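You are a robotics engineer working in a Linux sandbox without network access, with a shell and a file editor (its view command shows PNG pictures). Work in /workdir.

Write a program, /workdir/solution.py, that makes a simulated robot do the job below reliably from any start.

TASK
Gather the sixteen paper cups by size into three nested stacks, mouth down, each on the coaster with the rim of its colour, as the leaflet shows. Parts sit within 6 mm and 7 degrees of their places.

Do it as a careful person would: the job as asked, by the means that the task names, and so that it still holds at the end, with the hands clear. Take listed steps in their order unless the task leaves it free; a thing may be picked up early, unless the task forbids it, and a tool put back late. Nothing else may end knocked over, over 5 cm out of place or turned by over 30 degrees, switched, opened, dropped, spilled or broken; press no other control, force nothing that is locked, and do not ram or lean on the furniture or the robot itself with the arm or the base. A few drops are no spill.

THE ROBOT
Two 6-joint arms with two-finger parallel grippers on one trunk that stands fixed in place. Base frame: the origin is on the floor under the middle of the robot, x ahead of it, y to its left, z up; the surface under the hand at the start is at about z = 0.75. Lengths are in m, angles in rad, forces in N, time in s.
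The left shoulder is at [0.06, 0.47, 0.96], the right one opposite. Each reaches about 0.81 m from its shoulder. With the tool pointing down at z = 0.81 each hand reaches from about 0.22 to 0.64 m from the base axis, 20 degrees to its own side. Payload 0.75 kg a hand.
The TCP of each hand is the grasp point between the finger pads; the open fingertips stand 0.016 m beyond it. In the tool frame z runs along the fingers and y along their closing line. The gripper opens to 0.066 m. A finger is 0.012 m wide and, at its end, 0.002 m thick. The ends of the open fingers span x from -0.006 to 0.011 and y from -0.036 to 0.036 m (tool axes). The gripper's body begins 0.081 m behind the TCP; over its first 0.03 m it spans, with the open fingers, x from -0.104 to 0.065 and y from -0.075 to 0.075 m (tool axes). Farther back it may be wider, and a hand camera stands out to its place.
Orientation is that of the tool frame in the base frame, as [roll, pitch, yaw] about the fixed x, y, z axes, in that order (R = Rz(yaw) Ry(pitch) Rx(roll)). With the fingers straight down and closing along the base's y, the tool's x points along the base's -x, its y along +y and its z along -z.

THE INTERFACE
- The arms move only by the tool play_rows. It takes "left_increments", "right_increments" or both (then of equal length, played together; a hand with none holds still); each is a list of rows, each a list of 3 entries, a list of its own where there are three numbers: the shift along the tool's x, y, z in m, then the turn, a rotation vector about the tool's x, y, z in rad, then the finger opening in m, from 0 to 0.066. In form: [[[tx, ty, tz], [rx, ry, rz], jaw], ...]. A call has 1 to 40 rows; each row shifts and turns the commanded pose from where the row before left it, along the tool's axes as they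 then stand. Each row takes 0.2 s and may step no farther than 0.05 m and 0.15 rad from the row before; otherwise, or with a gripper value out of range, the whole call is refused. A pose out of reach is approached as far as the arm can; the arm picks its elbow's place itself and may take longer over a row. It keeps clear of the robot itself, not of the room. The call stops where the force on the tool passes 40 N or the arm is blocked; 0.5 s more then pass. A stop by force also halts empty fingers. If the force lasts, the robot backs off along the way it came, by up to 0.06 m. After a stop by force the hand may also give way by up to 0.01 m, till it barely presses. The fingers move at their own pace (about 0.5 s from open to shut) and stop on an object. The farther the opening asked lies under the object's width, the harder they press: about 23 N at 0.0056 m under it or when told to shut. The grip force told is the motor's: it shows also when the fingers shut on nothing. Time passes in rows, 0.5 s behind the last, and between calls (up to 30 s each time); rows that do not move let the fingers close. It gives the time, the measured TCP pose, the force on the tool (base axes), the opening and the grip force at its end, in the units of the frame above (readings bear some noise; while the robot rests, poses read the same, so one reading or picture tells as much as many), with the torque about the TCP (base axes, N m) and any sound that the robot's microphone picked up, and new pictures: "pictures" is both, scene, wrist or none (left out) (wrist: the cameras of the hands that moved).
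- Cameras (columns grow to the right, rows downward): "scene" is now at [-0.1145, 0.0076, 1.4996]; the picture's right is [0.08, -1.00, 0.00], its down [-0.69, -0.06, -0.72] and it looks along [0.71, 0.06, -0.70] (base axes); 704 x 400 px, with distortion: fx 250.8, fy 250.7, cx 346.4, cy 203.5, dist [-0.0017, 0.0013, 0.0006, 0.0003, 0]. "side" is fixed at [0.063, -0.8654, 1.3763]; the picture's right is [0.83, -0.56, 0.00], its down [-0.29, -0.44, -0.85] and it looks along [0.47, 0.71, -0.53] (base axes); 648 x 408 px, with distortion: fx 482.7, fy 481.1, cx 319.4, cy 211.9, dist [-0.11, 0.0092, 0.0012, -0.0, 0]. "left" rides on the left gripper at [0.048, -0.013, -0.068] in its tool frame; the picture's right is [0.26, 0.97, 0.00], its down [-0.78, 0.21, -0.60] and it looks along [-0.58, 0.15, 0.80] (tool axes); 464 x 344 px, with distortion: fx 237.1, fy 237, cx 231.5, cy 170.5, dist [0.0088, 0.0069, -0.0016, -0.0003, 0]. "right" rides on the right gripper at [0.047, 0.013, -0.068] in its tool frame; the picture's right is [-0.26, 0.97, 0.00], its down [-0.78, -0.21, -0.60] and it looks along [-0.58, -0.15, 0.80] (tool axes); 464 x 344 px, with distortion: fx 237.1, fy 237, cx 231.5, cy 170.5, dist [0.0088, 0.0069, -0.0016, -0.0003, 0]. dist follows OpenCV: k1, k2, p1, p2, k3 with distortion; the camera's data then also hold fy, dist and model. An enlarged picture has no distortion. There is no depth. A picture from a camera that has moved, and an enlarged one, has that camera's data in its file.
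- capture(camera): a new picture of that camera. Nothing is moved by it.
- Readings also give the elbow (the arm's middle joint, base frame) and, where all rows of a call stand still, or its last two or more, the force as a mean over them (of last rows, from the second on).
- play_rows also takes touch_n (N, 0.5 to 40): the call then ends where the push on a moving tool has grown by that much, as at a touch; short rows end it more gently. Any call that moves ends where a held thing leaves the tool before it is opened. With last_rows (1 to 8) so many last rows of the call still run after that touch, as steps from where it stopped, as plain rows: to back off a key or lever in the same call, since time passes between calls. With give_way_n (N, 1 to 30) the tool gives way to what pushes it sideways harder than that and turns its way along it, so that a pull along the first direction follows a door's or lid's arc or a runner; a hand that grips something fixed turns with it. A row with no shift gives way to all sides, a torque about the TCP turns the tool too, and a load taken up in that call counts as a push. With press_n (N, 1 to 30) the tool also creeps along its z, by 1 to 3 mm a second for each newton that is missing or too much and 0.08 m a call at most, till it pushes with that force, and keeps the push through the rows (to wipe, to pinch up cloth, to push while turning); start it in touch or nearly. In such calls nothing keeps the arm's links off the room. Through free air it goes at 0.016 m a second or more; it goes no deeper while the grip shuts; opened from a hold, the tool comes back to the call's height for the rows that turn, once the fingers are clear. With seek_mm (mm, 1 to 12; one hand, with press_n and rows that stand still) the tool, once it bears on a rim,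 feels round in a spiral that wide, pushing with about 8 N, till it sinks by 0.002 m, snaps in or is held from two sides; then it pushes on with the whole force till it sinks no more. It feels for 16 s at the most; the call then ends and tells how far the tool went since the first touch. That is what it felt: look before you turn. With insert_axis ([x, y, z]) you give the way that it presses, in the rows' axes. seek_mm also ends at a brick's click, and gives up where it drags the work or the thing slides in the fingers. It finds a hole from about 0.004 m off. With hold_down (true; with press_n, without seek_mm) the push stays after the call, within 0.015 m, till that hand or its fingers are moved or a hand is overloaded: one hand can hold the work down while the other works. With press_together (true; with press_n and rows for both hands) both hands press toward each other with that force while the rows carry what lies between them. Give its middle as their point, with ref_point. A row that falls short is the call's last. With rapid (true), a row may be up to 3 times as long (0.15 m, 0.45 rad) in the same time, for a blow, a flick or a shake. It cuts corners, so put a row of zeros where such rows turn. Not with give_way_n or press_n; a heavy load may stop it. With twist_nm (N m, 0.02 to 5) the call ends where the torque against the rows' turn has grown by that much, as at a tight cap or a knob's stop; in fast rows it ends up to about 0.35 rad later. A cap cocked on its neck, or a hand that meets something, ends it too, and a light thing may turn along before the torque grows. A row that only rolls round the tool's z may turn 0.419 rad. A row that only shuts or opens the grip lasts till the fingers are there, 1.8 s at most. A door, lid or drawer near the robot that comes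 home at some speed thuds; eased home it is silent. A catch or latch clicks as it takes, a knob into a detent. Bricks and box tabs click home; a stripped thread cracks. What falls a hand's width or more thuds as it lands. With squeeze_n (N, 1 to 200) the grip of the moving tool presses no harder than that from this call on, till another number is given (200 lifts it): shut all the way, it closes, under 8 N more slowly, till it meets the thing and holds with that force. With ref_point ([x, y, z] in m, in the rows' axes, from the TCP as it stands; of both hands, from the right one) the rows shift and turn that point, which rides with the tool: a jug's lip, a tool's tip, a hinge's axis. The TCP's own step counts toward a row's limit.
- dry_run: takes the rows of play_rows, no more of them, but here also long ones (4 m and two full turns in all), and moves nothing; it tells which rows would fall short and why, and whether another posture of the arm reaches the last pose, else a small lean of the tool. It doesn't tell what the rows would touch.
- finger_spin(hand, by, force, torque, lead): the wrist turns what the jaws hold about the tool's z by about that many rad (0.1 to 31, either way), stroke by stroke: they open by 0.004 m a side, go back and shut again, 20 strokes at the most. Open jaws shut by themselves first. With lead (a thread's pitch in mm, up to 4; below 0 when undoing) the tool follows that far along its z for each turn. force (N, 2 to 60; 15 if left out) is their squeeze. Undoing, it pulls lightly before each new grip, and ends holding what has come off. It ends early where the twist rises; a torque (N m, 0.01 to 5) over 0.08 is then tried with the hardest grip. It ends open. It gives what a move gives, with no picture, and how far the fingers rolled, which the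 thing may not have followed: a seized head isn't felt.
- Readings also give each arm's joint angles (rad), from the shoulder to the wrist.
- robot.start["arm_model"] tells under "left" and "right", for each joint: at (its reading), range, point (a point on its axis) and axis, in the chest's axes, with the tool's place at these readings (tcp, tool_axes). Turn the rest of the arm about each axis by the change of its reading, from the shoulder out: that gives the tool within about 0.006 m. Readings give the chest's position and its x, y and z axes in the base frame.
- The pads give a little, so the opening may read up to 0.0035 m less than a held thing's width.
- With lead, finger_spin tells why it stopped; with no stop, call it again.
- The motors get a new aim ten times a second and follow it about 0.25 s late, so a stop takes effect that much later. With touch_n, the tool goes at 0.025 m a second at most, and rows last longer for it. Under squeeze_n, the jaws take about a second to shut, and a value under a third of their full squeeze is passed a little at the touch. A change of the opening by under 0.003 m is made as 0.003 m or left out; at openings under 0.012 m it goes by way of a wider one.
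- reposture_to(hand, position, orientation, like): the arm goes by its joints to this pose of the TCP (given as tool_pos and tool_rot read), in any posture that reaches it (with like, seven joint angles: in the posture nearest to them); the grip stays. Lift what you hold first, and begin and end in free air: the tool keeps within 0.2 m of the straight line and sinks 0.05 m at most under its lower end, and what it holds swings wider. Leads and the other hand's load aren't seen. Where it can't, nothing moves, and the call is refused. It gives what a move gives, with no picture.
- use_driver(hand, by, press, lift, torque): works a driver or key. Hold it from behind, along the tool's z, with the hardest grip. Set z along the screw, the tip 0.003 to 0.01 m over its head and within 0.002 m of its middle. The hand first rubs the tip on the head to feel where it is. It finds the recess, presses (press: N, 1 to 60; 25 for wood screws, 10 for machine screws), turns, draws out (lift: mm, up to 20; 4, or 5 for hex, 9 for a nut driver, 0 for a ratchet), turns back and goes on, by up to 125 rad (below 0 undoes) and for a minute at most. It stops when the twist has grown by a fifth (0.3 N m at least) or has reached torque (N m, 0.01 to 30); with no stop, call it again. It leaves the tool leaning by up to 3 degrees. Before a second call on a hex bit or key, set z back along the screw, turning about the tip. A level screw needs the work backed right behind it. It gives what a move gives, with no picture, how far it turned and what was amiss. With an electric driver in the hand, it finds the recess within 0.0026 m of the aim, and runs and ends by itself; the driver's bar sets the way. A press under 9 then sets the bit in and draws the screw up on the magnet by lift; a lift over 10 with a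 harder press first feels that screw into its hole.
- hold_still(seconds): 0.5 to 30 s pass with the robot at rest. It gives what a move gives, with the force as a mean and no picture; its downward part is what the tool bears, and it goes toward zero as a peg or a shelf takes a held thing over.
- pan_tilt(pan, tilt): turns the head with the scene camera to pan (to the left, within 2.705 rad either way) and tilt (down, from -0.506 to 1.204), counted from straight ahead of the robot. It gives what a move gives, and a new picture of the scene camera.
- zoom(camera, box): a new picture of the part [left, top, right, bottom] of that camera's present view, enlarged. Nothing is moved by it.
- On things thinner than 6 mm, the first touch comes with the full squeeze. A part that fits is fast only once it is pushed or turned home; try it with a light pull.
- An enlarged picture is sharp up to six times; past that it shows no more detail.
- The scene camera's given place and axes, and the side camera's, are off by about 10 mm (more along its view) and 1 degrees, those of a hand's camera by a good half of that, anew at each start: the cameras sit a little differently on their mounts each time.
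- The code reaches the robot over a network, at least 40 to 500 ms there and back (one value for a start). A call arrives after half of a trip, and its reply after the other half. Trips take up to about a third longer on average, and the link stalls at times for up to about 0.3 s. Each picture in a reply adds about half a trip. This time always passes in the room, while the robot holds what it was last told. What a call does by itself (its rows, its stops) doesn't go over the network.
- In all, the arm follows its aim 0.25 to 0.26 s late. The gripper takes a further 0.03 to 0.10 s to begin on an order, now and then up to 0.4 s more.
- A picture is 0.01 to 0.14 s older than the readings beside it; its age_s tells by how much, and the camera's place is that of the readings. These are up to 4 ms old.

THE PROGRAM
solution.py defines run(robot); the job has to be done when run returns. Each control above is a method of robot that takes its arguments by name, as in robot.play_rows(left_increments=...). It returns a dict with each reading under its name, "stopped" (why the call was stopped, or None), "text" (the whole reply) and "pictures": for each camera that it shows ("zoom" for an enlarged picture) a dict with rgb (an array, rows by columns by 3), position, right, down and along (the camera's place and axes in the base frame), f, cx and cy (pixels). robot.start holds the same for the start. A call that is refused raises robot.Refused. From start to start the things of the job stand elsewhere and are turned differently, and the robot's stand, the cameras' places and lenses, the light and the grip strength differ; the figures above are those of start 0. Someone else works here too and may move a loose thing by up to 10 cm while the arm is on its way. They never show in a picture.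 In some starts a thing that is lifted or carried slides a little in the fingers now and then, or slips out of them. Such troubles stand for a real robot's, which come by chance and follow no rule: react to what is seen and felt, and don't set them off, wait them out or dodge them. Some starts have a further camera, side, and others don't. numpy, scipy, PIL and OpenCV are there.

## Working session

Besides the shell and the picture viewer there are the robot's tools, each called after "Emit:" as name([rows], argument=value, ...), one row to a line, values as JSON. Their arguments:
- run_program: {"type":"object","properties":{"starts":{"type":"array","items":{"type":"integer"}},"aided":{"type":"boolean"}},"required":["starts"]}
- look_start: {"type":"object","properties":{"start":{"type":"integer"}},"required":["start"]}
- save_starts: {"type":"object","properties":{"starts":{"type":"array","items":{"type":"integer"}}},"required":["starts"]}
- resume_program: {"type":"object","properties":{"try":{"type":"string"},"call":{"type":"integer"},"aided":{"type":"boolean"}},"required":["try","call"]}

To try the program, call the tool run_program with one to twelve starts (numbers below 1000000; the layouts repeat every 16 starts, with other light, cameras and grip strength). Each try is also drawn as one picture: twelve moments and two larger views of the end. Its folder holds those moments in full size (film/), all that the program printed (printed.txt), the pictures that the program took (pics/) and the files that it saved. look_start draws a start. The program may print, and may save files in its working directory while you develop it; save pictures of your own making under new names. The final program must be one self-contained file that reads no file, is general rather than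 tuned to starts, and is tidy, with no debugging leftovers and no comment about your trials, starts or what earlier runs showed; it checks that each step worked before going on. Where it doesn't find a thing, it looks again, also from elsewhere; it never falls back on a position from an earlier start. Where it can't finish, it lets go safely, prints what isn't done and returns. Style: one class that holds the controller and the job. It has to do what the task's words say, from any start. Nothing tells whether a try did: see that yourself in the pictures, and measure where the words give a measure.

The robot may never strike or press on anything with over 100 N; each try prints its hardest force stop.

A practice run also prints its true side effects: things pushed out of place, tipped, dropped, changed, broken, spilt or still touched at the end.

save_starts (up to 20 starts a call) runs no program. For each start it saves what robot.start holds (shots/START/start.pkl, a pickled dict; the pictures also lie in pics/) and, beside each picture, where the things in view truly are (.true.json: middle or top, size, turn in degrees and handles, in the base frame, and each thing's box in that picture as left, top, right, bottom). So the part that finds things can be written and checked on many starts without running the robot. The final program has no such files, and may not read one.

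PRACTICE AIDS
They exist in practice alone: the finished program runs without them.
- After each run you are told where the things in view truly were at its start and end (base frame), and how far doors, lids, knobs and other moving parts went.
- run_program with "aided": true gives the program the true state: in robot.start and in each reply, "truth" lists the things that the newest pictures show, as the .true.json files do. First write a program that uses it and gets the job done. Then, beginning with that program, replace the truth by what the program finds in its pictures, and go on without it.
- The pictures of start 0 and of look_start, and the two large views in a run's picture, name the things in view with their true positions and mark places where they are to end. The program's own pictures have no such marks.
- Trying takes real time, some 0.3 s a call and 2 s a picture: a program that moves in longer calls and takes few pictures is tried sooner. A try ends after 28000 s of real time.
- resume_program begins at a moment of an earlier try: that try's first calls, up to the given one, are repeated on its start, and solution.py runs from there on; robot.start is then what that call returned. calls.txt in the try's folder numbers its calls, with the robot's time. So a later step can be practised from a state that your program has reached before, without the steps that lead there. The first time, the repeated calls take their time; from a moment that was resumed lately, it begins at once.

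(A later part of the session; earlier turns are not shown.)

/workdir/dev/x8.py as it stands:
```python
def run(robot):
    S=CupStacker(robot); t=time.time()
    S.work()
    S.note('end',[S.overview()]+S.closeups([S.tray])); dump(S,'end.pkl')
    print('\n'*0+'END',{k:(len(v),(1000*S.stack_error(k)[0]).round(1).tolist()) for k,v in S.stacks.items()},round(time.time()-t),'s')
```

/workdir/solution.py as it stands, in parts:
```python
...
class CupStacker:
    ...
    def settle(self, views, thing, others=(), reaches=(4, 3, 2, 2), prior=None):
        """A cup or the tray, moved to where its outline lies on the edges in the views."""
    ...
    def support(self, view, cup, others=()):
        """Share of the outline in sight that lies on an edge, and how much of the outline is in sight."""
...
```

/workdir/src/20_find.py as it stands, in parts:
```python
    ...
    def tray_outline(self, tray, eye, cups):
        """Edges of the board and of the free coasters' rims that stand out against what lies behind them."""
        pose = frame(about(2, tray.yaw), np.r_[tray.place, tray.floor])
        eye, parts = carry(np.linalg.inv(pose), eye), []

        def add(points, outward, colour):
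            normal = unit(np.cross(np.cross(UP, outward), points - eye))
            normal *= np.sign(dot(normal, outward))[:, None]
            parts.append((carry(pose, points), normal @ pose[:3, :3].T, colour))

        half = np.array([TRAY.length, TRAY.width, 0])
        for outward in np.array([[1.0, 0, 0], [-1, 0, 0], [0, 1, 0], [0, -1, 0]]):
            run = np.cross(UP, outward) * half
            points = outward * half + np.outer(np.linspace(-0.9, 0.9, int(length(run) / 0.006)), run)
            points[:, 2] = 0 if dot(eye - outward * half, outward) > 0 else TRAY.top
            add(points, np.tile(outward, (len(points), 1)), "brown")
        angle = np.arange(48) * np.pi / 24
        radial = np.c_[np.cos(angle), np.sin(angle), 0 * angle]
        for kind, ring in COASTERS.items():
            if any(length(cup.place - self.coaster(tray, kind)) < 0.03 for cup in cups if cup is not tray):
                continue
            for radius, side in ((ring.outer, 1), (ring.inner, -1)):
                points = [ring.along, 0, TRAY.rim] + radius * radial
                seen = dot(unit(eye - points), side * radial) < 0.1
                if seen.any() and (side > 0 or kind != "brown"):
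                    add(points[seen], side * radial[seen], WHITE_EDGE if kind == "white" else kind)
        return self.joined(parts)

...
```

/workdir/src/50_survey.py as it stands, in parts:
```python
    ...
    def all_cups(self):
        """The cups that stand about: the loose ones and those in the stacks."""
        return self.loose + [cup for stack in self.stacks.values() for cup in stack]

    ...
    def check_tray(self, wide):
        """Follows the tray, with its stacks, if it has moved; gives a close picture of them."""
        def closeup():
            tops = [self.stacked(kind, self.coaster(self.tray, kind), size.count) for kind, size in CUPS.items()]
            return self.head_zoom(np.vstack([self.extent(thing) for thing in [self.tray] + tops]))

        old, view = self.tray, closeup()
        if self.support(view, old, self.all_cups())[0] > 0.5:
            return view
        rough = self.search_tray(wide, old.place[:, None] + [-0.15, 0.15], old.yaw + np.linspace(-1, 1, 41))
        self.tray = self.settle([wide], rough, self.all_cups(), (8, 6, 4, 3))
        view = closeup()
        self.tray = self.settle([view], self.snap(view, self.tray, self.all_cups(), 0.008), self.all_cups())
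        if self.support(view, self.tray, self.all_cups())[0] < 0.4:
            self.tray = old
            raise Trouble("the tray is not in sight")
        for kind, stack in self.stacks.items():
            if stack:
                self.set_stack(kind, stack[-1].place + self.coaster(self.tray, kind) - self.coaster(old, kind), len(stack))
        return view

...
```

```bash
cd /workdir && sed -i 's/if any(length(cup.place - self.coaster(tray, kind)) < 0.03 for cup in cups if cup is not tray):/if any(length(cup.end[:2] - self.coaster(tray, kind)) < 0.03 for cup in cups if cup.kind != "tray"):/' src/20_find.py
export OMP_NUM_THREADS=1; python dev/t21.py 014_start0 014_start3 > /tmp/a.txt 2>&1 & python dev/t21.py 014_start6 014_start9; wait; cat /tmp/a.txt
```

```text
end tray (0.9091603002307855, np.float64(0.7121212121212122)) ghosts [('white', 'side', array([0.7584, 0.1573]), np.float64(0.39)), ('brown', 'side', array([ 0.3611, -0.4262]), np.float64(0.37)), ('brown', 'side', array([ 0.4613, -0.5292]), np.float64(0.33)), ('teal', 'side', array([ 0.603 , -0.5473]), np.float64(0.28)), ('white', 'side', array([ 0.482 , -0.4281]), np.float64(0.27))]
135 [0.6112 0.8154 0.9403] 26 [0.8959 0.9089 0.9776]
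end tray (0.8877145623228901, np.float64(0.7121212121212122)) ghosts [('white', 'side', array([0.7668, 0.0001]), np.float64(0.37)), ('white', 'side', array([0.7153, 0.3066]), np.float64(0.37)), ('brown', 'side', array([ 0.3745, -0.5864]), np.float64(0.33))]
153 [0.6381 0.8604 0.9515] 27 [0.9253 0.9285 0.9664]
end tray (0.8657696054793996, np.float64(0.7272727272727273)) ghosts [('white', 'side', array([ 0.778 , -0.0172]), np.float64(0.37)), ('brown', 'side', array([ 0.3578, -0.6014]), np.float64(0.35)), ('white', 'side', array([ 0.7642, -0.5617]), np.float64(0.35))]
145 [0.5523 0.7628 0.9409] 26 [0.7753 0.8406 0.9621]
end tray (0.5030078381415687, np.float64(0.7272727272727273)) ghosts [('white', 'side', array([0.7445, 0.243 ]), np.float64(0.41)), ('brown', 'side', array([ 0.3521, -0.4876]), np.float64(0.33)), ('white', 'side', array([ 0.7723, -0.456 ]), np.float64(0.3)), ('teal', 'side', array([ 0.5896, -0.5987]), np.float64(0.3))]
127 [0.6378 0.8251 0.9369] 29 [0.8077 0.9061 0.9628]
```

```bash
cd /workdir && python - <<'EOF'
p='src/50_survey.py'; s=open(p).read()
a='''        if self.support(view, old, self.all_cups())[0] > 0.5:
            return view
'''
b='''        self.tray = self.settle([view], old, self.all_cups())
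        if self.support(view, self.tray, self.all_cups())[0] > 0.6:
            return view
'''
assert a in s; open(p,'w').write(s.replace(a,b))
EOF
cat src/*.py dev/rec.py dev/x8.py > solution.py; python -c "import solution"; rm -rf runs/00*_start*/pics runs/01[0-3]_start*/pics
```

```text
(no output)
```

Emit:
run_program(starts=[16,17,18,19,20,21,22,23,24,25,26,27])

```text
start 16: the program ran to its end; ended at 1798 s after 1072 calls; force stops 0; side effects: none; picture: runs/015_start16/film.png
truly, at the start (base frame, m): 
truly, at the end (base frame, m): coaster board middle [0.484, -0.125, 0.756], turned -90.0 degrees; large paper cup middle [0.487, -0.03, 0.828], turned -27.0 degrees; large paper cup middle [0.487, -0.03, 0.82], turned -27.0 degrees; large paper cup middle [0.487, -0.031, 0.844], turned 33.0 degrees; large paper cup middle [0.486, -0.03, 0.812], turned 48.0 degrees; large paper cup middle [0.486, -0.03, 0.804], turned 78.0 degrees; large paper cup middle [0.487, -0.03, 0.836], turned -147.0 degrees; medium paper cup middle [0.487, -0.128, 0.797], turned -102.0 degrees; medium paper cup middle [0.487, -0.128, 0.805], turned 17.0 degrees; medium paper cup middle [0.487, -0.128, 0.813], turned -43.0 degrees; medium paper cup middle [0.488, -0.128, 0.829], turned 92.0 degrees; medium paper cup middle [0.488, -0.128, 0.821], turned 2.0 degrees; small paper cup middle [0.487, -0.226, 0.796], turned -119.0 degrees; small paper cup middle [0.487, -0.226, 0.804], turned -29.0 degrees; small paper cup middle [0.487, -0.226, 0.812], turned -59.0 degrees; small paper cup middle [0.487, -0.226, 0.82], turned 76.0 degrees
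=[-0.1 -0.   0.3] turn=[0.1 0.  0. ] slid=0.3 agreement=0.86 info=[-0.3  0.3  0.4]
teal down [0.36 0.07] right lean -15/14 cost 0.33 -> seat
   #123 t=1555 sight d=[-0.6  0.1  1.3] dyaw=0.0 fits=[0.92, 1.0, 0.91, 0.91, 0.4]
   #124 t=1566 sight d=[-0.7  0.3 -0.9] dyaw=0.0 fits=[0.82, 0.98, 0.82, 0.92, 0.34]
   #125 t=1582 held sq=0.94 d=[-0.6 -0.2  0.5] turn=[-0.1  0.4  0. ] slid=0.5 agreement=0.74 info=[ 1.3 -0.4  0.5]
   #126 t=1590 held sq=0.95 d=[-0.3 -0.1  1.1] turn=[-0.1  0.6  0. ] slid=1.0 agreement=0.68 info=[ 0.5 -0.8  0.6]
   #127 t=1596 held sq=0.95 d=[-0.  -0.1  0.1] turn=[-0.1 -0.   0. ] slid=0.1 agreement=0.67 info=[-0.1 -0.6 -0. ]
   #128 t=1610 held sq=0.94 d=[ 0.3  0.1 -0.8] turn=[ 0.  -0.3 -0. ] slid=0.7 agreement=0.68 info=[ 0.4 -0.2  0.4]
   #129 t=1629 stack d=[ 0.1 -1.1  0.5] dyaw=0.0 agreement=0.95 info=floor 0.0325 axis [-0.0061  0.0002 -1.    ] off [-0.3 -2.3]
teal side [0.61 0.08] left lean -105/7 cost 6.38 -> side [0.37 0.09] 90
   #130 t=1654 sight d=[ 0.4  0.8 -1.1] dyaw=0.1 fits=[0.85, 1.0, 0.85, 1.0, 0.68]
   #131 t=1660 sight d=[ 0.3 -0.3  0.4] dyaw=-0.1 fits=[0.81, 1.0, 0.81, 0.71, 0.57]
   #132 t=1676 held sq=0.96 d=[-0.4  1.2  1.2] turn=[ 0.  -0.3  0. ] slid=1.9 agreement=0.68 info=[ 1.6 -0.8  1.5]
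   #133 t=1682 held sq=0.95 d=[-0.8 -0.5  1.9] turn=[0.1 0.4 0.3] slid=1.7 agreement=0.75 info=[0.6 0.4 0.3]
   #134 t=1693 held sq=0.95 d=[ 0.1 -0.2  0.1] turn=[0.1 0.1 0.3] slid=0.1 agreement=0.78 info=[0.9 0.4 1.2]
   #135 t=1707 held sq=0.95 d=[ 0.1 -0.2 -0.1] turn=[0.  0.  0.2] slid=0.1 agreement=0.82 info=[0.7 0.6 1.1]
teal side [0.37 0.09] right lean 60/14 cost 0.94 -> seat
   #136 t=1734 sight d=[-1.4  1.5  0.8] dyaw=-0.1 fits=[0.84, 1.0, 0.84, 0.44, 0.7]
   #137 t=1738 sight d=[0.6 0.3 0.5] dyaw=-0.3 fits=[0.92, 1.0, 0.92, 0.79, 0.51]
   #138 t=1752 held sq=0.90 d=[ 0.3  0.4 -1.5] turn=[ 0.  -1.8  0. ] slid=3.2 agreement=0.88 info=[1.6 0.7 2. ]
   #139 t=1764 held sq=0.89 d=[-0.   0.1  0. ] turn=[0.  1.1 0. ] slid=1.2 agreement=0.7 info=[-0.9 -0.6  0.8]
   #140 t=1771 held sq=0.89 d=[ 0.   0.  -0.1] turn=[0.  0.2 0.1] slid=0.2 agreement=0.69 info=[-1.  -0.3  1.1]
   #141 t=1778 held sq=0.89 d=[-0.1  0.1  0.1] turn=[0. 0. 0.] slid=0.1 agreement=0.69 info=[-0.7 -0.7  1.1]
   #142 t=1794 stack d=[1.  1.2 1.7] dyaw=0.0 agreement=0.98 info=floor 0.0417 axis [-0.0078  0.0008 -1.    ] off [ 1.  -1.3]
   #143 t=1794 end
END {'white': (6, [-2.2, 1.3, 0.0]), 'brown': (5, [-3.5, -0.5, 0.0]), 'teal': (5, [-3.1, 1.9, 0.0])} 1292 s

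start 17: the program ran to its end; ended at 1789 s after 1166 calls; force stops 0; side effects: none; picture: runs/015_start17/film.png
truly, at the start (base frame, m): 
truly, at the end (base frame, m): coaster board middle [0.484, -0.125, 0.756], turned -90.0 degrees; large paper cup middle [0.485, -0.03, 0.828], turned 0.0 degrees; large paper cup middle [0.485, -0.03, 0.812], turned -29.0 degrees; large paper cup middle [0.485, -0.03, 0.844], turned -12.0 degrees; large paper cup middle [0.485, -0.03, 0.82], turned 30.0 degrees; large paper cup middle [0.485, -0.03, 0.804], turned 122.0 degrees; large paper cup middle [0.485, -0.03, 0.836], turned -159.0 degrees; medium paper cup middle [0.486, -0.131, 0.805], turned -137.0 degrees; medium paper cup middle [0.486, -0.13, 0.797], turned -17.0 degrees; medium paper cup middle [0.485, -0.131, 0.821], turned -47.0 degrees; medium paper cup middle [0.485, -0.131, 0.813], turned 73.0 degrees; medium paper cup middle [0.485, -0.131, 0.829], turned 13.0 degrees; small paper cup middle [0.486, -0.226, 0.788], turned -98.0 degrees; small paper cup middle [0.486, -0.226, 0.796], turned -23.0 degrees; small paper cup middle [0.486, -0.225, 0.812], turned -28.0 degrees; small paper cup middle [0.486, -0.225, 0.82], turned 77.0 degrees
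1  0.  -0. ] slid=0.2 agreement=0.93 info=[-1.   1.6 -0. ]
teal down [0.32 0.09] right lean -30/14 cost 0.68 -> seat
   #134 t=1577 sight d=[0.8 1.6 1.8] dyaw=0.0 fits=[0.95, 1.0, 0.95, 0.61, 0.72]
   #135 t=1587 sight d=[ 0.3 -0.9 -1.3] dyaw=0.0 fits=[0.94, 1.0, 0.94, 0.49, 0.68]
   #136 t=1598 held sq=0.95 d=[-0.6 -0.5 -0.7] turn=[-0.1 -0.4  0. ] slid=1.2 agreement=0.84 info=[-0.2 -1.  -0.2]
   #137 t=1606 held sq=0.95 d=[-0.5  0.3  0.6] turn=[-0.1  0.1  0.1] slid=0.9 agreement=0.87 info=[-0.  -1.5  0.5]
   #138 t=1611 held sq=0.95 d=[-0.2 -0.1  0.1] turn=[-0.  -0.2  0. ] slid=0.4 agreement=0.88 info=[-0.4 -2.2  0.6]
   #139 t=1620 held sq=0.95 d=[ 0.3 -0.2 -0.2] turn=[-0.1  0.1  0.1] slid=0.5 agreement=0.85 info=[-1.  -1.6  0.3]
   #140 t=1639 stack d=[1.  0.3 1. ] dyaw=0.0 agreement=0.95 info=floor 0.0330 axis [-0.0026 -0.0006 -1.    ] off [ 1.6 -1.8]
teal side [0.61 0.09] left lean 75/7 cost 7.45 -> side [0.37 0.09] 60
   #141 t=1661 sight d=[ 2.2  1.4 -0.2] dyaw=-0.1 fits=[0.84, 1.0, 0.83, 0.97, 0.18]
   #142 t=1671 sight d=[-0.5 -0.7 -0.7] dyaw=0.1 fits=[0.82, 1.0, 0.82, 0.48, 0.14]
   #143 t=1681 held sq=0.93 d=[ 0.1 -0.5 -0.8] turn=[-0.2 -1.2 -0.7] slid=2.0 agreement=0.94 info=[ 0.7 -1.3  0.5]
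   #144 t=1688 held sq=0.93 d=[ 0.4 -0.1 -0.4] turn=[-0.1  0.2 -0.3] slid=0.5 agreement=0.91 info=[-0.7 -0.6 -0.5]
   #145 t=1692 held sq=0.93 d=[ 0.  -0.1 -0. ] turn=[-0.  -0.  -0.1] slid=0.1 agreement=0.92 info=[-0.6 -0.9 -0.4]
   #146 t=1701 held sq=0.93 d=[-0.  -0.   0.1] turn=[-0.  -0.1 -0.1] slid=0.1 agreement=0.91 info=[-0.4  0.3 -0.2]
teal side [0.37 0.09] right lean 60/14 cost 1.34 -> seat
   #147 t=1726 sight d=[ 3.  -0.4  1.4] dyaw=-0.5 fits=[0.86, 1.0, 0.88, 0.21, 0.56]
   #148 t=1733 sight d=[-0.1 -1.1 -0.3] dyaw=0.1 fits=[0.91, 1.0, 0.91, 0.31, 0.47]
   #149 t=1743 held sq=0.93 d=[ 0.9  0.3 -0. ] turn=[ 0.2 -0.8  0.4] slid=0.9 agreement=0.92 info=[ 0.4 -0.1  0.4]
   #150 t=1754 held sq=0.93 d=[ 0.1  0.3 -0.1] turn=[0.2 0.5 0.3] slid=0.5 agreement=0.86 info=[-0.6 -0.3  1.6]
   #151 t=1759 held sq=0.93 d=[ 0.   0.1 -0. ] turn=[ 0.1 -0.1  0.1] slid=0.2 agreement=0.85 info=[-1.1 -0.3  0.9]
   #152 t=1770 held sq=0.93 d=[ 0.  0. -0.] turn=[0.  0.  0.1] slid=0.1 agreement=0.84 info=[-0.5 -0.4  2. ]
   #153 t=1786 stack d=[-1.4  1.9  1.2] dyaw=0.0 agreement=0.99 info=floor 0.0412 axis [-0.0032 -0.0004 -1.    ] off [ 1.1 -0.4]
   #154 t=1786 end
END {'white': (6, [-2.0, -0.1, 0.0]), 'brown': (5, [-0.5, 2.0, 0.0]), 'teal': (5, [-2.4, 0.7, 0.0])} 1313 s

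start 18: the program ran to its end; ended at 1587 s after 1136 calls; force stops 0; side effects: none; picture: runs/015_start18/film.png
truly, at the start (base frame, m): 
truly, at the end (base frame, m): coaster board middle [0.483, -0.126, 0.756], turned -90.0 degrees; large paper cup middle [0.481, -0.032, 0.828], turned 7.0 degrees; large paper cup middle [0.481, -0.031, 0.82], turned -22.0 degrees; large paper cup middle [0.481, -0.032, 0.844], turned -23.0 degrees; large paper cup middle [0.481, -0.031, 0.812], turned 52.0 degrees; large paper cup middle [0.481, -0.031, 0.804], turned 127.0 degrees; large paper cup middle [0.481, -0.032, 0.836], turned 97.0 degrees; medium paper cup middle [0.485, -0.13, 0.805], turned -104.0 degrees; medium paper cup middle [0.485, -0.13, 0.797], turned -13.0 degrees; medium paper cup middle [0.485, -0.13, 0.813], turned -20.0 degrees; medium paper cup middle [0.485, -0.13, 0.829], turned 85.0 degrees; medium paper cup middle [0.485, -0.13, 0.821], turned -95.0 degrees; small paper cup middle [0.485, -0.226, 0.788], turned -92.0 degrees; small paper cup middle [0.485, -0.226, 0.796], turned -2.0 degrees; small paper cup middle [0.485, -0.226, 0.812], turned -15.0 degrees; small paper cup middle [0.485, -0.226, 0.82], turned 75.0 degrees
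 turn=[0.  0.1 0. ] slid=0.2 agreement=0.82 info=[-0.7 -0.4 -0.3]
teal down [ 0.33 -0.01] right lean 0/14 cost 0.29 -> seat
   #132 t=1395 sight d=[ 1.3 -1.  -0.4] dyaw=0.0 fits=[0.86, 1.0, 0.86, 0.27, 0.73]
   #133 t=1404 sight d=[-0.  -0.3 -1.1] dyaw=0.0 fits=[0.83, 1.0, 0.83, 0.79, 0.53]
   #134 t=1412 held sq=0.96 d=[-0.1 -0.3 -1.4] turn=[-0.1 -0.  -0. ] slid=1.4 agreement=0.92 info=[1.2 0.  0.9]
   #135 t=1419 held sq=0.96 d=[ 0.  -0.   0.1] turn=[-0.1  0.1 -0. ] slid=0.2 agreement=0.85 info=[ 0.7 -0.7  1.3]
   #136 t=1423 held sq=0.96 d=[-0.   0.   0.1] turn=[-0.  0. -0.] slid=0.1 agreement=0.84 info=[ 0.  -0.5  0.8]
   #137 t=1429 held sq=0.96 d=[ 0.   0.  -0.1] turn=[-0.1  0.   0. ] slid=0.1 agreement=0.87 info=[ 0.5 -0.5  1. ]
   #138 t=1443 stack d=[ 0.1 -0.6 -0. ] dyaw=0.0 agreement=0.97 info=floor 0.0320 axis [-0.0086 -0.0001 -1.    ] off [ 2.1 -1.3]
teal side [0.62 0.08] left lean -105/7 cost 8.40 -> side [0.34 0.09] 90
   #139 t=1464 sight d=[ 0.6  0.7 -1. ] dyaw=0.5 fits=[0.74, 1.0, 0.74, 0.98, 0.47]
   #140 t=1473 sight d=[ 0.3 -0.3 -0.6] dyaw=-0.0 fits=[0.66, 1.0, 0.66, 0.46, 0.2]
   #141 t=1482 held sq=0.97 d=[-0.5  0.5  0.3] turn=[ 0.  -0.2  0.1] slid=0.9 agreement=0.78 info=[ 1.3 -0.5  1.4]
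   #142 t=1487 held sq=0.97 d=[-0.2  0.1  0.6] turn=[-0.   0.3 -0. ] slid=0.4 agreement=0.75 info=[ 0.2  0.2 -0.2]
   #143 t=1491 held sq=0.97 d=[0.  0.  0.1] turn=[0.  0.1 0. ] slid=0.0 agreement=0.78 info=[-0.2  0.5 -0. ]
   #144 t=1500 held sq=0.97 d=[ 0.  -0.  -0.2] turn=[ 0. -0.  0.] slid=0.2 agreement=0.78 info=[-0.5  0.9  0.2]
teal side [0.34 0.09] right lean 60/14 cost 0.94 -> seat
   #145 t=1524 sight d=[ 0.1 -0.6  0.3] dyaw=0.2 fits=[0.94, 1.0, 0.94, 0.33, 0.78]
   #146 t=1533 sight d=[-0.5  0.  -0.1] dyaw=0.3 fits=[0.95, 1.0, 0.95, 0.67, 0.57]
   #147 t=1546 held sq=0.92 d=[ 0.7  0.2 -1. ] turn=[ 0.1 -1.3  0.1] slid=2.2 agreement=0.93 info=[ 0.9 -0.4  0.9]
   #148 t=1557 held sq=0.92 d=[-0.1 -0.  -0.1] turn=[-0.1  0.8 -0.1] slid=0.7 agreement=0.83 info=[-0.2 -0.5  1.6]
   #149 t=1561 held sq=0.91 d=[ 0.   0.  -0.1] turn=[-0.  -0.1 -0. ] slid=0.2 agreement=0.84 info=[-0.3  0.3  1.6]
   #150 t=1566 held sq=0.91 d=[-0. -0. -0.] turn=[-0. -0. -0.] slid=0.0 agreement=0.82 info=[-0.6  0.   1.6]
   #151 t=1585 stack d=[-1.4  0.9  1.3] dyaw=0.0 agreement=0.99 info=floor 0.0413 axis [-0.0069  0.0012 -1.    ] off [ 0.9 -0. ]
   #152 t=1585 end
END {'white': (6, [2.3, 2.0, 0.0]), 'brown': (5, [-1.8, -0.1, 0.0]), 'teal': (5, [-2.2, 0.9, 0.0])} 1272 s

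start 19: the program ran to its end; ended at 1608 s after 1155 calls; force stops 0; side effects: none; picture: runs/015_start19/film.png
truly, at the start (base frame, m): 
truly, at the end (base frame, m): coaster board middle [0.483, -0.025, 0.756], turned -90.0 degrees; large paper cup middle [0.481, 0.069, 0.82], turned -93.0 degrees; large paper cup middle [0.481, 0.069, 0.836], turned 79.0 degrees; large paper cup middle [0.481, 0.069, 0.844], turned 4.0 degrees; large paper cup middle [0.481, 0.07, 0.812], turned 41.0 degrees; large paper cup middle [0.481, 0.069, 0.828], turned 139.0 degrees; large paper cup middle [0.481, 0.07, 0.804], turned -154.0 degrees; medium paper cup middle [0.485, -0.03, 0.805], turned -106.0 degrees; medium paper cup middle [0.485, -0.03, 0.797], turned -30.0 degrees; medium paper cup middle [0.485, -0.031, 0.813], turned 75.0 degrees; medium paper cup middle [0.485, -0.031, 0.829], turned 60.0 degrees; medium paper cup middle [0.485, -0.031, 0.821], turned 105.0 degrees; small paper cup middle [0.486, -0.125, 0.804], turned -127.0 degrees; small paper cup middle [0.485, -0.125, 0.788], turned -32.0 degrees; small paper cup middle [0.486, -0.125, 0.812], turned -52.0 degrees; small paper cup middle [0.486, -0.125, 0.82], turned -32.0 degrees
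 dyaw=-0.4 fits=[0.89, 1.0, 0.89, 0.9, 0.72]
   #139 t=1400 sight d=[0.2 1.3 0.5] dyaw=-0.0 fits=[0.91, 1.0, 0.91, 0.83, 0.64]
   #140 t=1410 held sq=0.93 d=[-0.6  0.2 -0.9] turn=[-0.1 -0.9 -0.1] slid=2.0 agreement=0.88 info=[0.1 0.6 0.3]
the right arm was stopped: stopped in row 32 (right hand): the held thing left the tool; the commanded pose is now the measured one
   #141 t=1426 find info=missing [0, 0, 1] found 
  > search
  < search {'white': 0, 'brown': 0, 'teal': 0}
teal side [ 0.45 -0.22] right lean -105/14 cost 3.56 -> side [ 0.36 -0.33] 210
   #142 t=1458 sight d=[ 2.1 -0.2  8.7] dyaw=-3.4 fits=[0.95, 1.0, 0.95, 0.31, 0.66]
   #143 t=1465 sight d=[-0.3  0.1 -0.6] dyaw=-0.0 fits=[0.96, 1.0, 0.96, 0.76, 0.63]
something has moved at [ 0.45 -0.22]
   #144 t=1474 find info=missing [0, 0, 1] found 
  > search
  < search {'white': 0, 'brown': 0, 'teal': 0}
teal side [ 0.45 -0.22] right lean 120/14 cost 3.90 -> side [ 0.37 -0.3 ] 300
   #145 t=1507 sight d=[ 3.7 -0.2  9. ] dyaw=-3.4 fits=[0.94, 1.0, 0.94, 0.25, 0.73]
   #146 t=1512 sight d=[1.  0.1 0.4] dyaw=-0.2 fits=[0.93, 1.0, 0.93, 0.49, 0.79]
   #147 t=1522 held sq=0.95 d=[0.5 0.3 0.5] turn=[ 0.1  1.  -0.3] slid=1.5 agreement=0.8 info=[0.2 0.2 0.3]
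   #148 t=1526 held sq=0.95 d=[-0.1 -0.  -0. ] turn=[ 0.1 -0.1 -0.1] slid=0.2 agreement=0.86 info=[-0.9 -0.9  0.5]
   #149 t=1530 held sq=0.95 d=[-0. -0. -0.] turn=[ 0.1 -0.  -0.1] slid=0.1 agreement=0.89 info=[-0.7 -0.3  0.4]
   #150 t=1540 held sq=0.95 d=[-0.  0.  0.] turn=[ 0.  -0.1 -0. ] slid=0.1 agreement=0.91 info=[ 0.2 -0.4  0.8]
teal side [ 0.37 -0.3 ] right lean -60/14 cost 1.00 -> seat
   #151 t=1560 sight d=[-2.3 -1.8  1.1] dyaw=0.1 fits=[0.93, 1.0, 0.93, 0.35, 0.22]
   #152 t=1567 sight d=[ 0.2  0.6 -0.4] dyaw=0.3 fits=[0.93, 1.0, 0.94, 0.46, 0.18]
   #153 t=1576 held sq=0.96 d=[ 0.6  0.4 -0. ] turn=[ 0.   0.4 -0. ] slid=1.0 agreement=0.93 info=[0.7 0.2 0.4]
   #154 t=1583 held sq=0.94 d=[ 2.9 -0.1 -0.2] turn=[-0.1  3.1  0.3] slid=5.4 agreement=0.94 info=[ 0.3 -1.4  0.7]
   #155 t=1587 held sq=0.94 d=[ 0.1 -0.1  0.2] turn=[-0.1  0.5  0.2] slid=0.4 agreement=0.97 info=[-0.9 -1.  -0.2]
   #156 t=1592 held sq=0.94 d=[ 0.2 -0.1 -0.1] turn=[-0.  -0.   0.1] slid=0.2 agreement=0.97 info=[-0.4 -0.9  0.2]
   #157 t=1606 stack d=[0.3 0.5 0.8] dyaw=0.0 agreement=1.0 info=floor 0.0408 axis [-0.0036  0.0018 -1.    ] off [ 2.3 -0.6]
   #158 t=1606 end
END {'white': (6, [2.0, 2.4, 0.0]), 'brown': (5, [-2.5, 2.1, 0.0]), 'teal': (5, [-3.3, 0.9, 0.0])} 1314 s

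start 20: the program ran to its end; ended at 1417 s after 1032 calls; force stops 0; side effects: none; picture: runs/015_start20/film.png
truly, at the start (base frame, m): 
truly, at the end (base frame, m): coaster board middle [0.482, -0.025, 0.756], turned -90.0 degrees; large paper cup middle [0.482, 0.072, 0.82], turned -95.0 degrees; large paper cup middle [0.483, 0.072, 0.836], turned 69.0 degrees; large paper cup middle [0.483, 0.072, 0.844], turned -141.0 degrees; large paper cup middle [0.482, 0.072, 0.812], turned 42.0 degrees; large paper cup middle [0.482, 0.072, 0.828], turned -171.0 degrees; large paper cup middle [0.481, 0.072, 0.804], turned -153.0 degrees; medium paper cup middle [0.483, -0.031, 0.805], turned -104.0 degrees; medium paper cup middle [0.483, -0.031, 0.797], turned -44.0 degrees; medium paper cup middle [0.484, -0.031, 0.813], turned -29.0 degrees; medium paper cup middle [0.484, -0.031, 0.829], turned -43.0 degrees; medium paper cup middle [0.484, -0.031, 0.821], turned -148.0 degrees; small paper cup middle [0.484, -0.126, 0.796], turned -101.0 degrees; small paper cup middle [0.483, -0.126, 0.788], turned -49.0 degrees; small paper cup middle [0.484, -0.126, 0.812], turned -41.0 degrees; small paper cup middle [0.484, -0.126, 0.82], turned 64.0 degrees
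d sq=0.94 d=[-0.   0.   0.1] turn=[ 0.1 -0.  -0. ] slid=0.1 agreement=0.89 info=[-0.6 -0.8 -0. ]
teal down [0.35 0.  ] right lean 0/14 cost 0.29 -> seat
   #118 t=1227 sight d=[-0.3 -0.1 -1.8] dyaw=0.0 fits=[0.9, 1.0, 0.9, 0.33, 0.81]
   #119 t=1230 sight d=[0.4 0.5 0.4] dyaw=0.0 fits=[0.87, 1.0, 0.87, 0.25, 0.64]
   #120 t=1240 held sq=0.95 d=[-0.1  0.2  0.2] turn=[-0.1  0.6  0. ] slid=0.6 agreement=0.86 info=[1.9 1.1 1.3]
   #121 t=1245 held sq=0.95 d=[-0.1  0.   0.1] turn=[-0.1  0.1  0. ] slid=0.2 agreement=0.87 info=[ 1.3 -0.2  1.1]
   #122 t=1251 held sq=0.95 d=[-0. -0.  0.] turn=[-0.1  0.1  0. ] slid=0.1 agreement=0.88 info=[0.9 0.3 0.7]
   #123 t=1264 held sq=0.95 d=[0. 0. 0.] turn=[-0.  0.  0.] slid=0.0 agreement=0.86 info=[ 0.8 -0.2  1. ]
   #124 t=1283 stack d=[ 0.2 -0.1  0.4] dyaw=0.0 agreement=0.94 info=floor 0.0324 axis [-0.0051 -0.0031 -1.    ] off [-0.5 -1.4]
teal side [0.6  0.18] left lean -105/7 cost 4.91 -> side [0.35 0.  ] 90
   #125 t=1306 sight d=[ 0.7  0.1 -1.2] dyaw=0.5 fits=[0.84, 1.0, 0.84, 0.96, 0.86]
   #126 t=1315 sight d=[0.6 0.3 0.1] dyaw=0.0 fits=[0.83, 1.0, 0.83, 0.92, 0.76]
   #127 t=1326 held sq=0.98 d=[-1.8  1.   0.6] turn=[-0.1  1.7 -0.3] slid=2.6 agreement=0.73 info=[ 1.5 -0.   1.8]
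   #128 t=1333 held sq=0.98 d=[-0.1  0.5  0.3] turn=[-0.   0.2 -0.1] slid=0.5 agreement=0.77 info=[0.2 0.5 0.4]
   #129 t=1337 held sq=0.98 d=[ 0.  0. -0.] turn=[-0.  -0.  -0.1] slid=0.1 agreement=0.78 info=[-0.1  1.1  0.3]
   #130 t=1347 held sq=0.98 d=[ 0.1 -0.2 -0.1] turn=[0. 0. 0.] slid=0.2 agreement=0.78 info=[ 0.7 -0.   0.7]
teal side [0.35 0.  ] right lean 60/14 cost 1.10 -> seat
   #131 t=1369 sight d=[-3.4 -0.6 -2.5] dyaw=-0.1 fits=[0.84, 1.0, 0.84, 0.47, 0.95]
   #132 t=1374 sight d=[0.3 0.4 0.6] dyaw=-0.2 fits=[0.82, 1.0, 0.81, 0.17, 0.77]
   #133 t=1382 held sq=0.92 d=[ 0.9  0.5 -1. ] turn=[-0. -1. -0.] slid=2.1 agreement=0.87 info=[0.  1.  0.7]
   #134 t=1392 held sq=0.92 d=[ 0.2  0.1 -0.4] turn=[-0.1  0.5 -0.2] slid=0.6 agreement=0.87 info=[-0.9  0.1  0. ]
   #135 t=1396 held sq=0.92 d=[ 0.  -0.  -0.1] turn=[-0.1 -0.  -0.1] slid=0.2 agreement=0.89 info=[-0.7  0.2  0.3]
   #136 t=1401 held sq=0.92 d=[-0.  -0.   0.1] turn=[ 0. -0.  0.] slid=0.1 agreement=0.88 info=[-1.9  0.3 -0.5]
   #137 t=1415 stack d=[1.3 0.5 0.2] dyaw=0.0 agreement=0.99 info=floor 0.0402 axis [-0.0021 -0.0021 -1.    ] off [ 1.7 -1.2]
   #138 t=1415 end
END {'white': (6, [-0.3, -1.4, 0.0]), 'brown': (5, [-1.4, 2.4, 0.0]), 'teal': (5, [-1.6, 1.0, 0.0])} 1119 s

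start 21: the program ran to its end; ended at 1606 s after 1061 calls; force stops 0; side effects: none; picture: runs/015_start21/film.png
truly, at the start (base frame, m): 
truly, at the end (base frame, m): coaster board middle [0.483, -0.125, 0.756], turned -90.0 degrees; large paper cup middle [0.485, -0.03, 0.836], turned -38.0 degrees; large paper cup middle [0.484, -0.03, 0.828], turned 52.0 degrees; large paper cup middle [0.485, -0.03, 0.844], turned 40.0 degrees; large paper cup middle [0.484, -0.03, 0.82], turned 52.0 degrees; large paper cup middle [0.484, -0.03, 0.812], turned 128.0 degrees; large paper cup middle [0.483, -0.03, 0.804], turned -143.0 degrees; medium paper cup middle [0.484, -0.131, 0.797], turned -121.0 degrees; medium paper cup middle [0.484, -0.131, 0.805], turned 13.0 degrees; medium paper cup middle [0.485, -0.131, 0.813], turned -46.0 degrees; medium paper cup middle [0.485, -0.131, 0.829], turned 104.0 degrees; medium paper cup middle [0.485, -0.131, 0.821], turned 89.0 degrees; small paper cup middle [0.485, -0.224, 0.788], turned -90.0 degrees; small paper cup middle [0.485, -0.224, 0.796], turned -15.0 degrees; small paper cup middle [0.486, -0.224, 0.812], turned -53.0 degrees; small paper cup middle [0.486, -0.224, 0.82], turned 82.0 degrees
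 0.  -0.  -0.1] turn=[ 0.  -0.1  0. ] slid=0.2 agreement=0.86 info=[-0.2 -0.7 -0.1]
teal down [0.36 0.07] right lean -15/14 cost 0.35 -> seat
   #124 t=1411 sight d=[ 1.  -1.2  0.5] dyaw=0.0 fits=[0.94, 1.0, 0.93, 0.42, 0.36]
   #125 t=1415 sight d=[-0.8 -0.1 -0.1] dyaw=0.0 fits=[0.91, 1.0, 0.91, 0.96, 0.3]
   #126 t=1425 held sq=0.96 d=[-0.7 -0.3  0.1] turn=[-0.1  0.4  0. ] slid=0.3 agreement=0.92 info=[0.4 0.1 0.1]
   #127 t=1432 held sq=0.96 d=[-0.2  0.   0.5] turn=[ 0.   0.3 -0. ] slid=0.4 agreement=0.82 info=[ 0.5  0.1 -0.2]
   #128 t=1437 held sq=0.96 d=[-0.2 -0.1  0.7] turn=[-0.1  0.4  0. ] slid=0.6 agreement=0.79 info=[-0.1 -0.1 -0.4]
   #129 t=1450 held sq=0.96 d=[ 0.2 -0.  -0.5] turn=[-0.  -0.3  0. ] slid=0.4 agreement=0.82 info=[ 0.2  0.  -0. ]
   #130 t=1465 stack d=[-0.4  0.1  0.1] dyaw=0.0 agreement=0.97 info=floor 0.0321 axis [-0.0028  0.0007 -1.    ] off [1.3 0.5]
teal side [0.63 0.11] left lean -105/7 cost 6.42 -> side [0.37 0.09] 90
   #131 t=1490 sight d=[1.5 0.1 0.5] dyaw=0.3 fits=[0.8, 1.0, 0.8, 0.98, 0.73]
   #132 t=1496 sight d=[-0.6  0.5 -1.1] dyaw=-0.1 fits=[0.78, 1.0, 0.78, 0.39, 0.64]
   #133 t=1506 held sq=0.99 d=[-0.1  0.6  0.6] turn=[ 0.  -0.6  0.2] slid=1.5 agreement=0.7 info=[ 1.1 -0.8  1.1]
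   #134 t=1512 held sq=0.98 d=[4.1 0.4 2. ] turn=[-0.   3.7 -0.1] slid=3.5 agreement=0.81 info=[ 0.  -0.2  0.3]
   #135 t=1518 held sq=0.98 d=[0.3 0.1 0.1] turn=[0.  0.4 0.1] slid=0.4 agreement=0.79 info=[0.2 0.1 0.2]
   #136 t=1524 held sq=0.98 d=[-0.  -0.2  0.1] turn=[ 0.  -0.   0.1] slid=0.1 agreement=0.82 info=[-0.6  0.  -0. ]
teal side [0.37 0.09] right lean 60/14 cost 0.95 -> seat
   #137 t=1552 sight d=[-0.8 -0.3 -0.2] dyaw=0.6 fits=[0.79, 1.0, 0.8, 0.65, 0.79]
   #138 t=1556 sight d=[ 0.3  0.8 -0.5] dyaw=-1.7 fits=[0.77, 1.0, 0.77, 0.78, 0.51]
   #139 t=1567 held sq=0.90 d=[-0.9 -0.2 -2.7] turn=[-0.1 -1.6 -0.1] slid=4.5 agreement=0.82 info=[0.3 1.  0.4]
   #140 t=1578 held sq=0.90 d=[-0.1 -0.  -0. ] turn=[-0.1  0.4 -0.2] slid=0.4 agreement=0.76 info=[-0.6  0.3  0.2]
   #141 t=1583 held sq=0.90 d=[ 0.  0. -0.] turn=[0.  0.1 0. ] slid=0.1 agreement=0.75 info=[-0.4  0.   0.5]
   #142 t=1589 held sq=0.90 d=[ 0.   0.1 -0. ] turn=[ 0. -0.  0.] slid=0.1 agreement=0.77 info=[-0.5 -0.1  0.8]
   #143 t=1604 stack d=[0.5 0.5 0.6] dyaw=0.0 agreement=0.99 info=floor 0.0406 axis [-0.0028  0.0006 -1.    ] off [1.9 0.9]
   #144 t=1604 end
END {'white': (6, [-1.6, 0.7, 0.0]), 'brown': (5, [-2.0, 1.9, 0.0]), 'teal': (5, [-2.6, -0.7, 0.0])} 1206 s

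start 22: the program ran to its end; ended at 1901 s after 1108 calls; force stops 0; side effects: none; picture: runs/015_start22/film.png
truly, at the start (base frame, m): 
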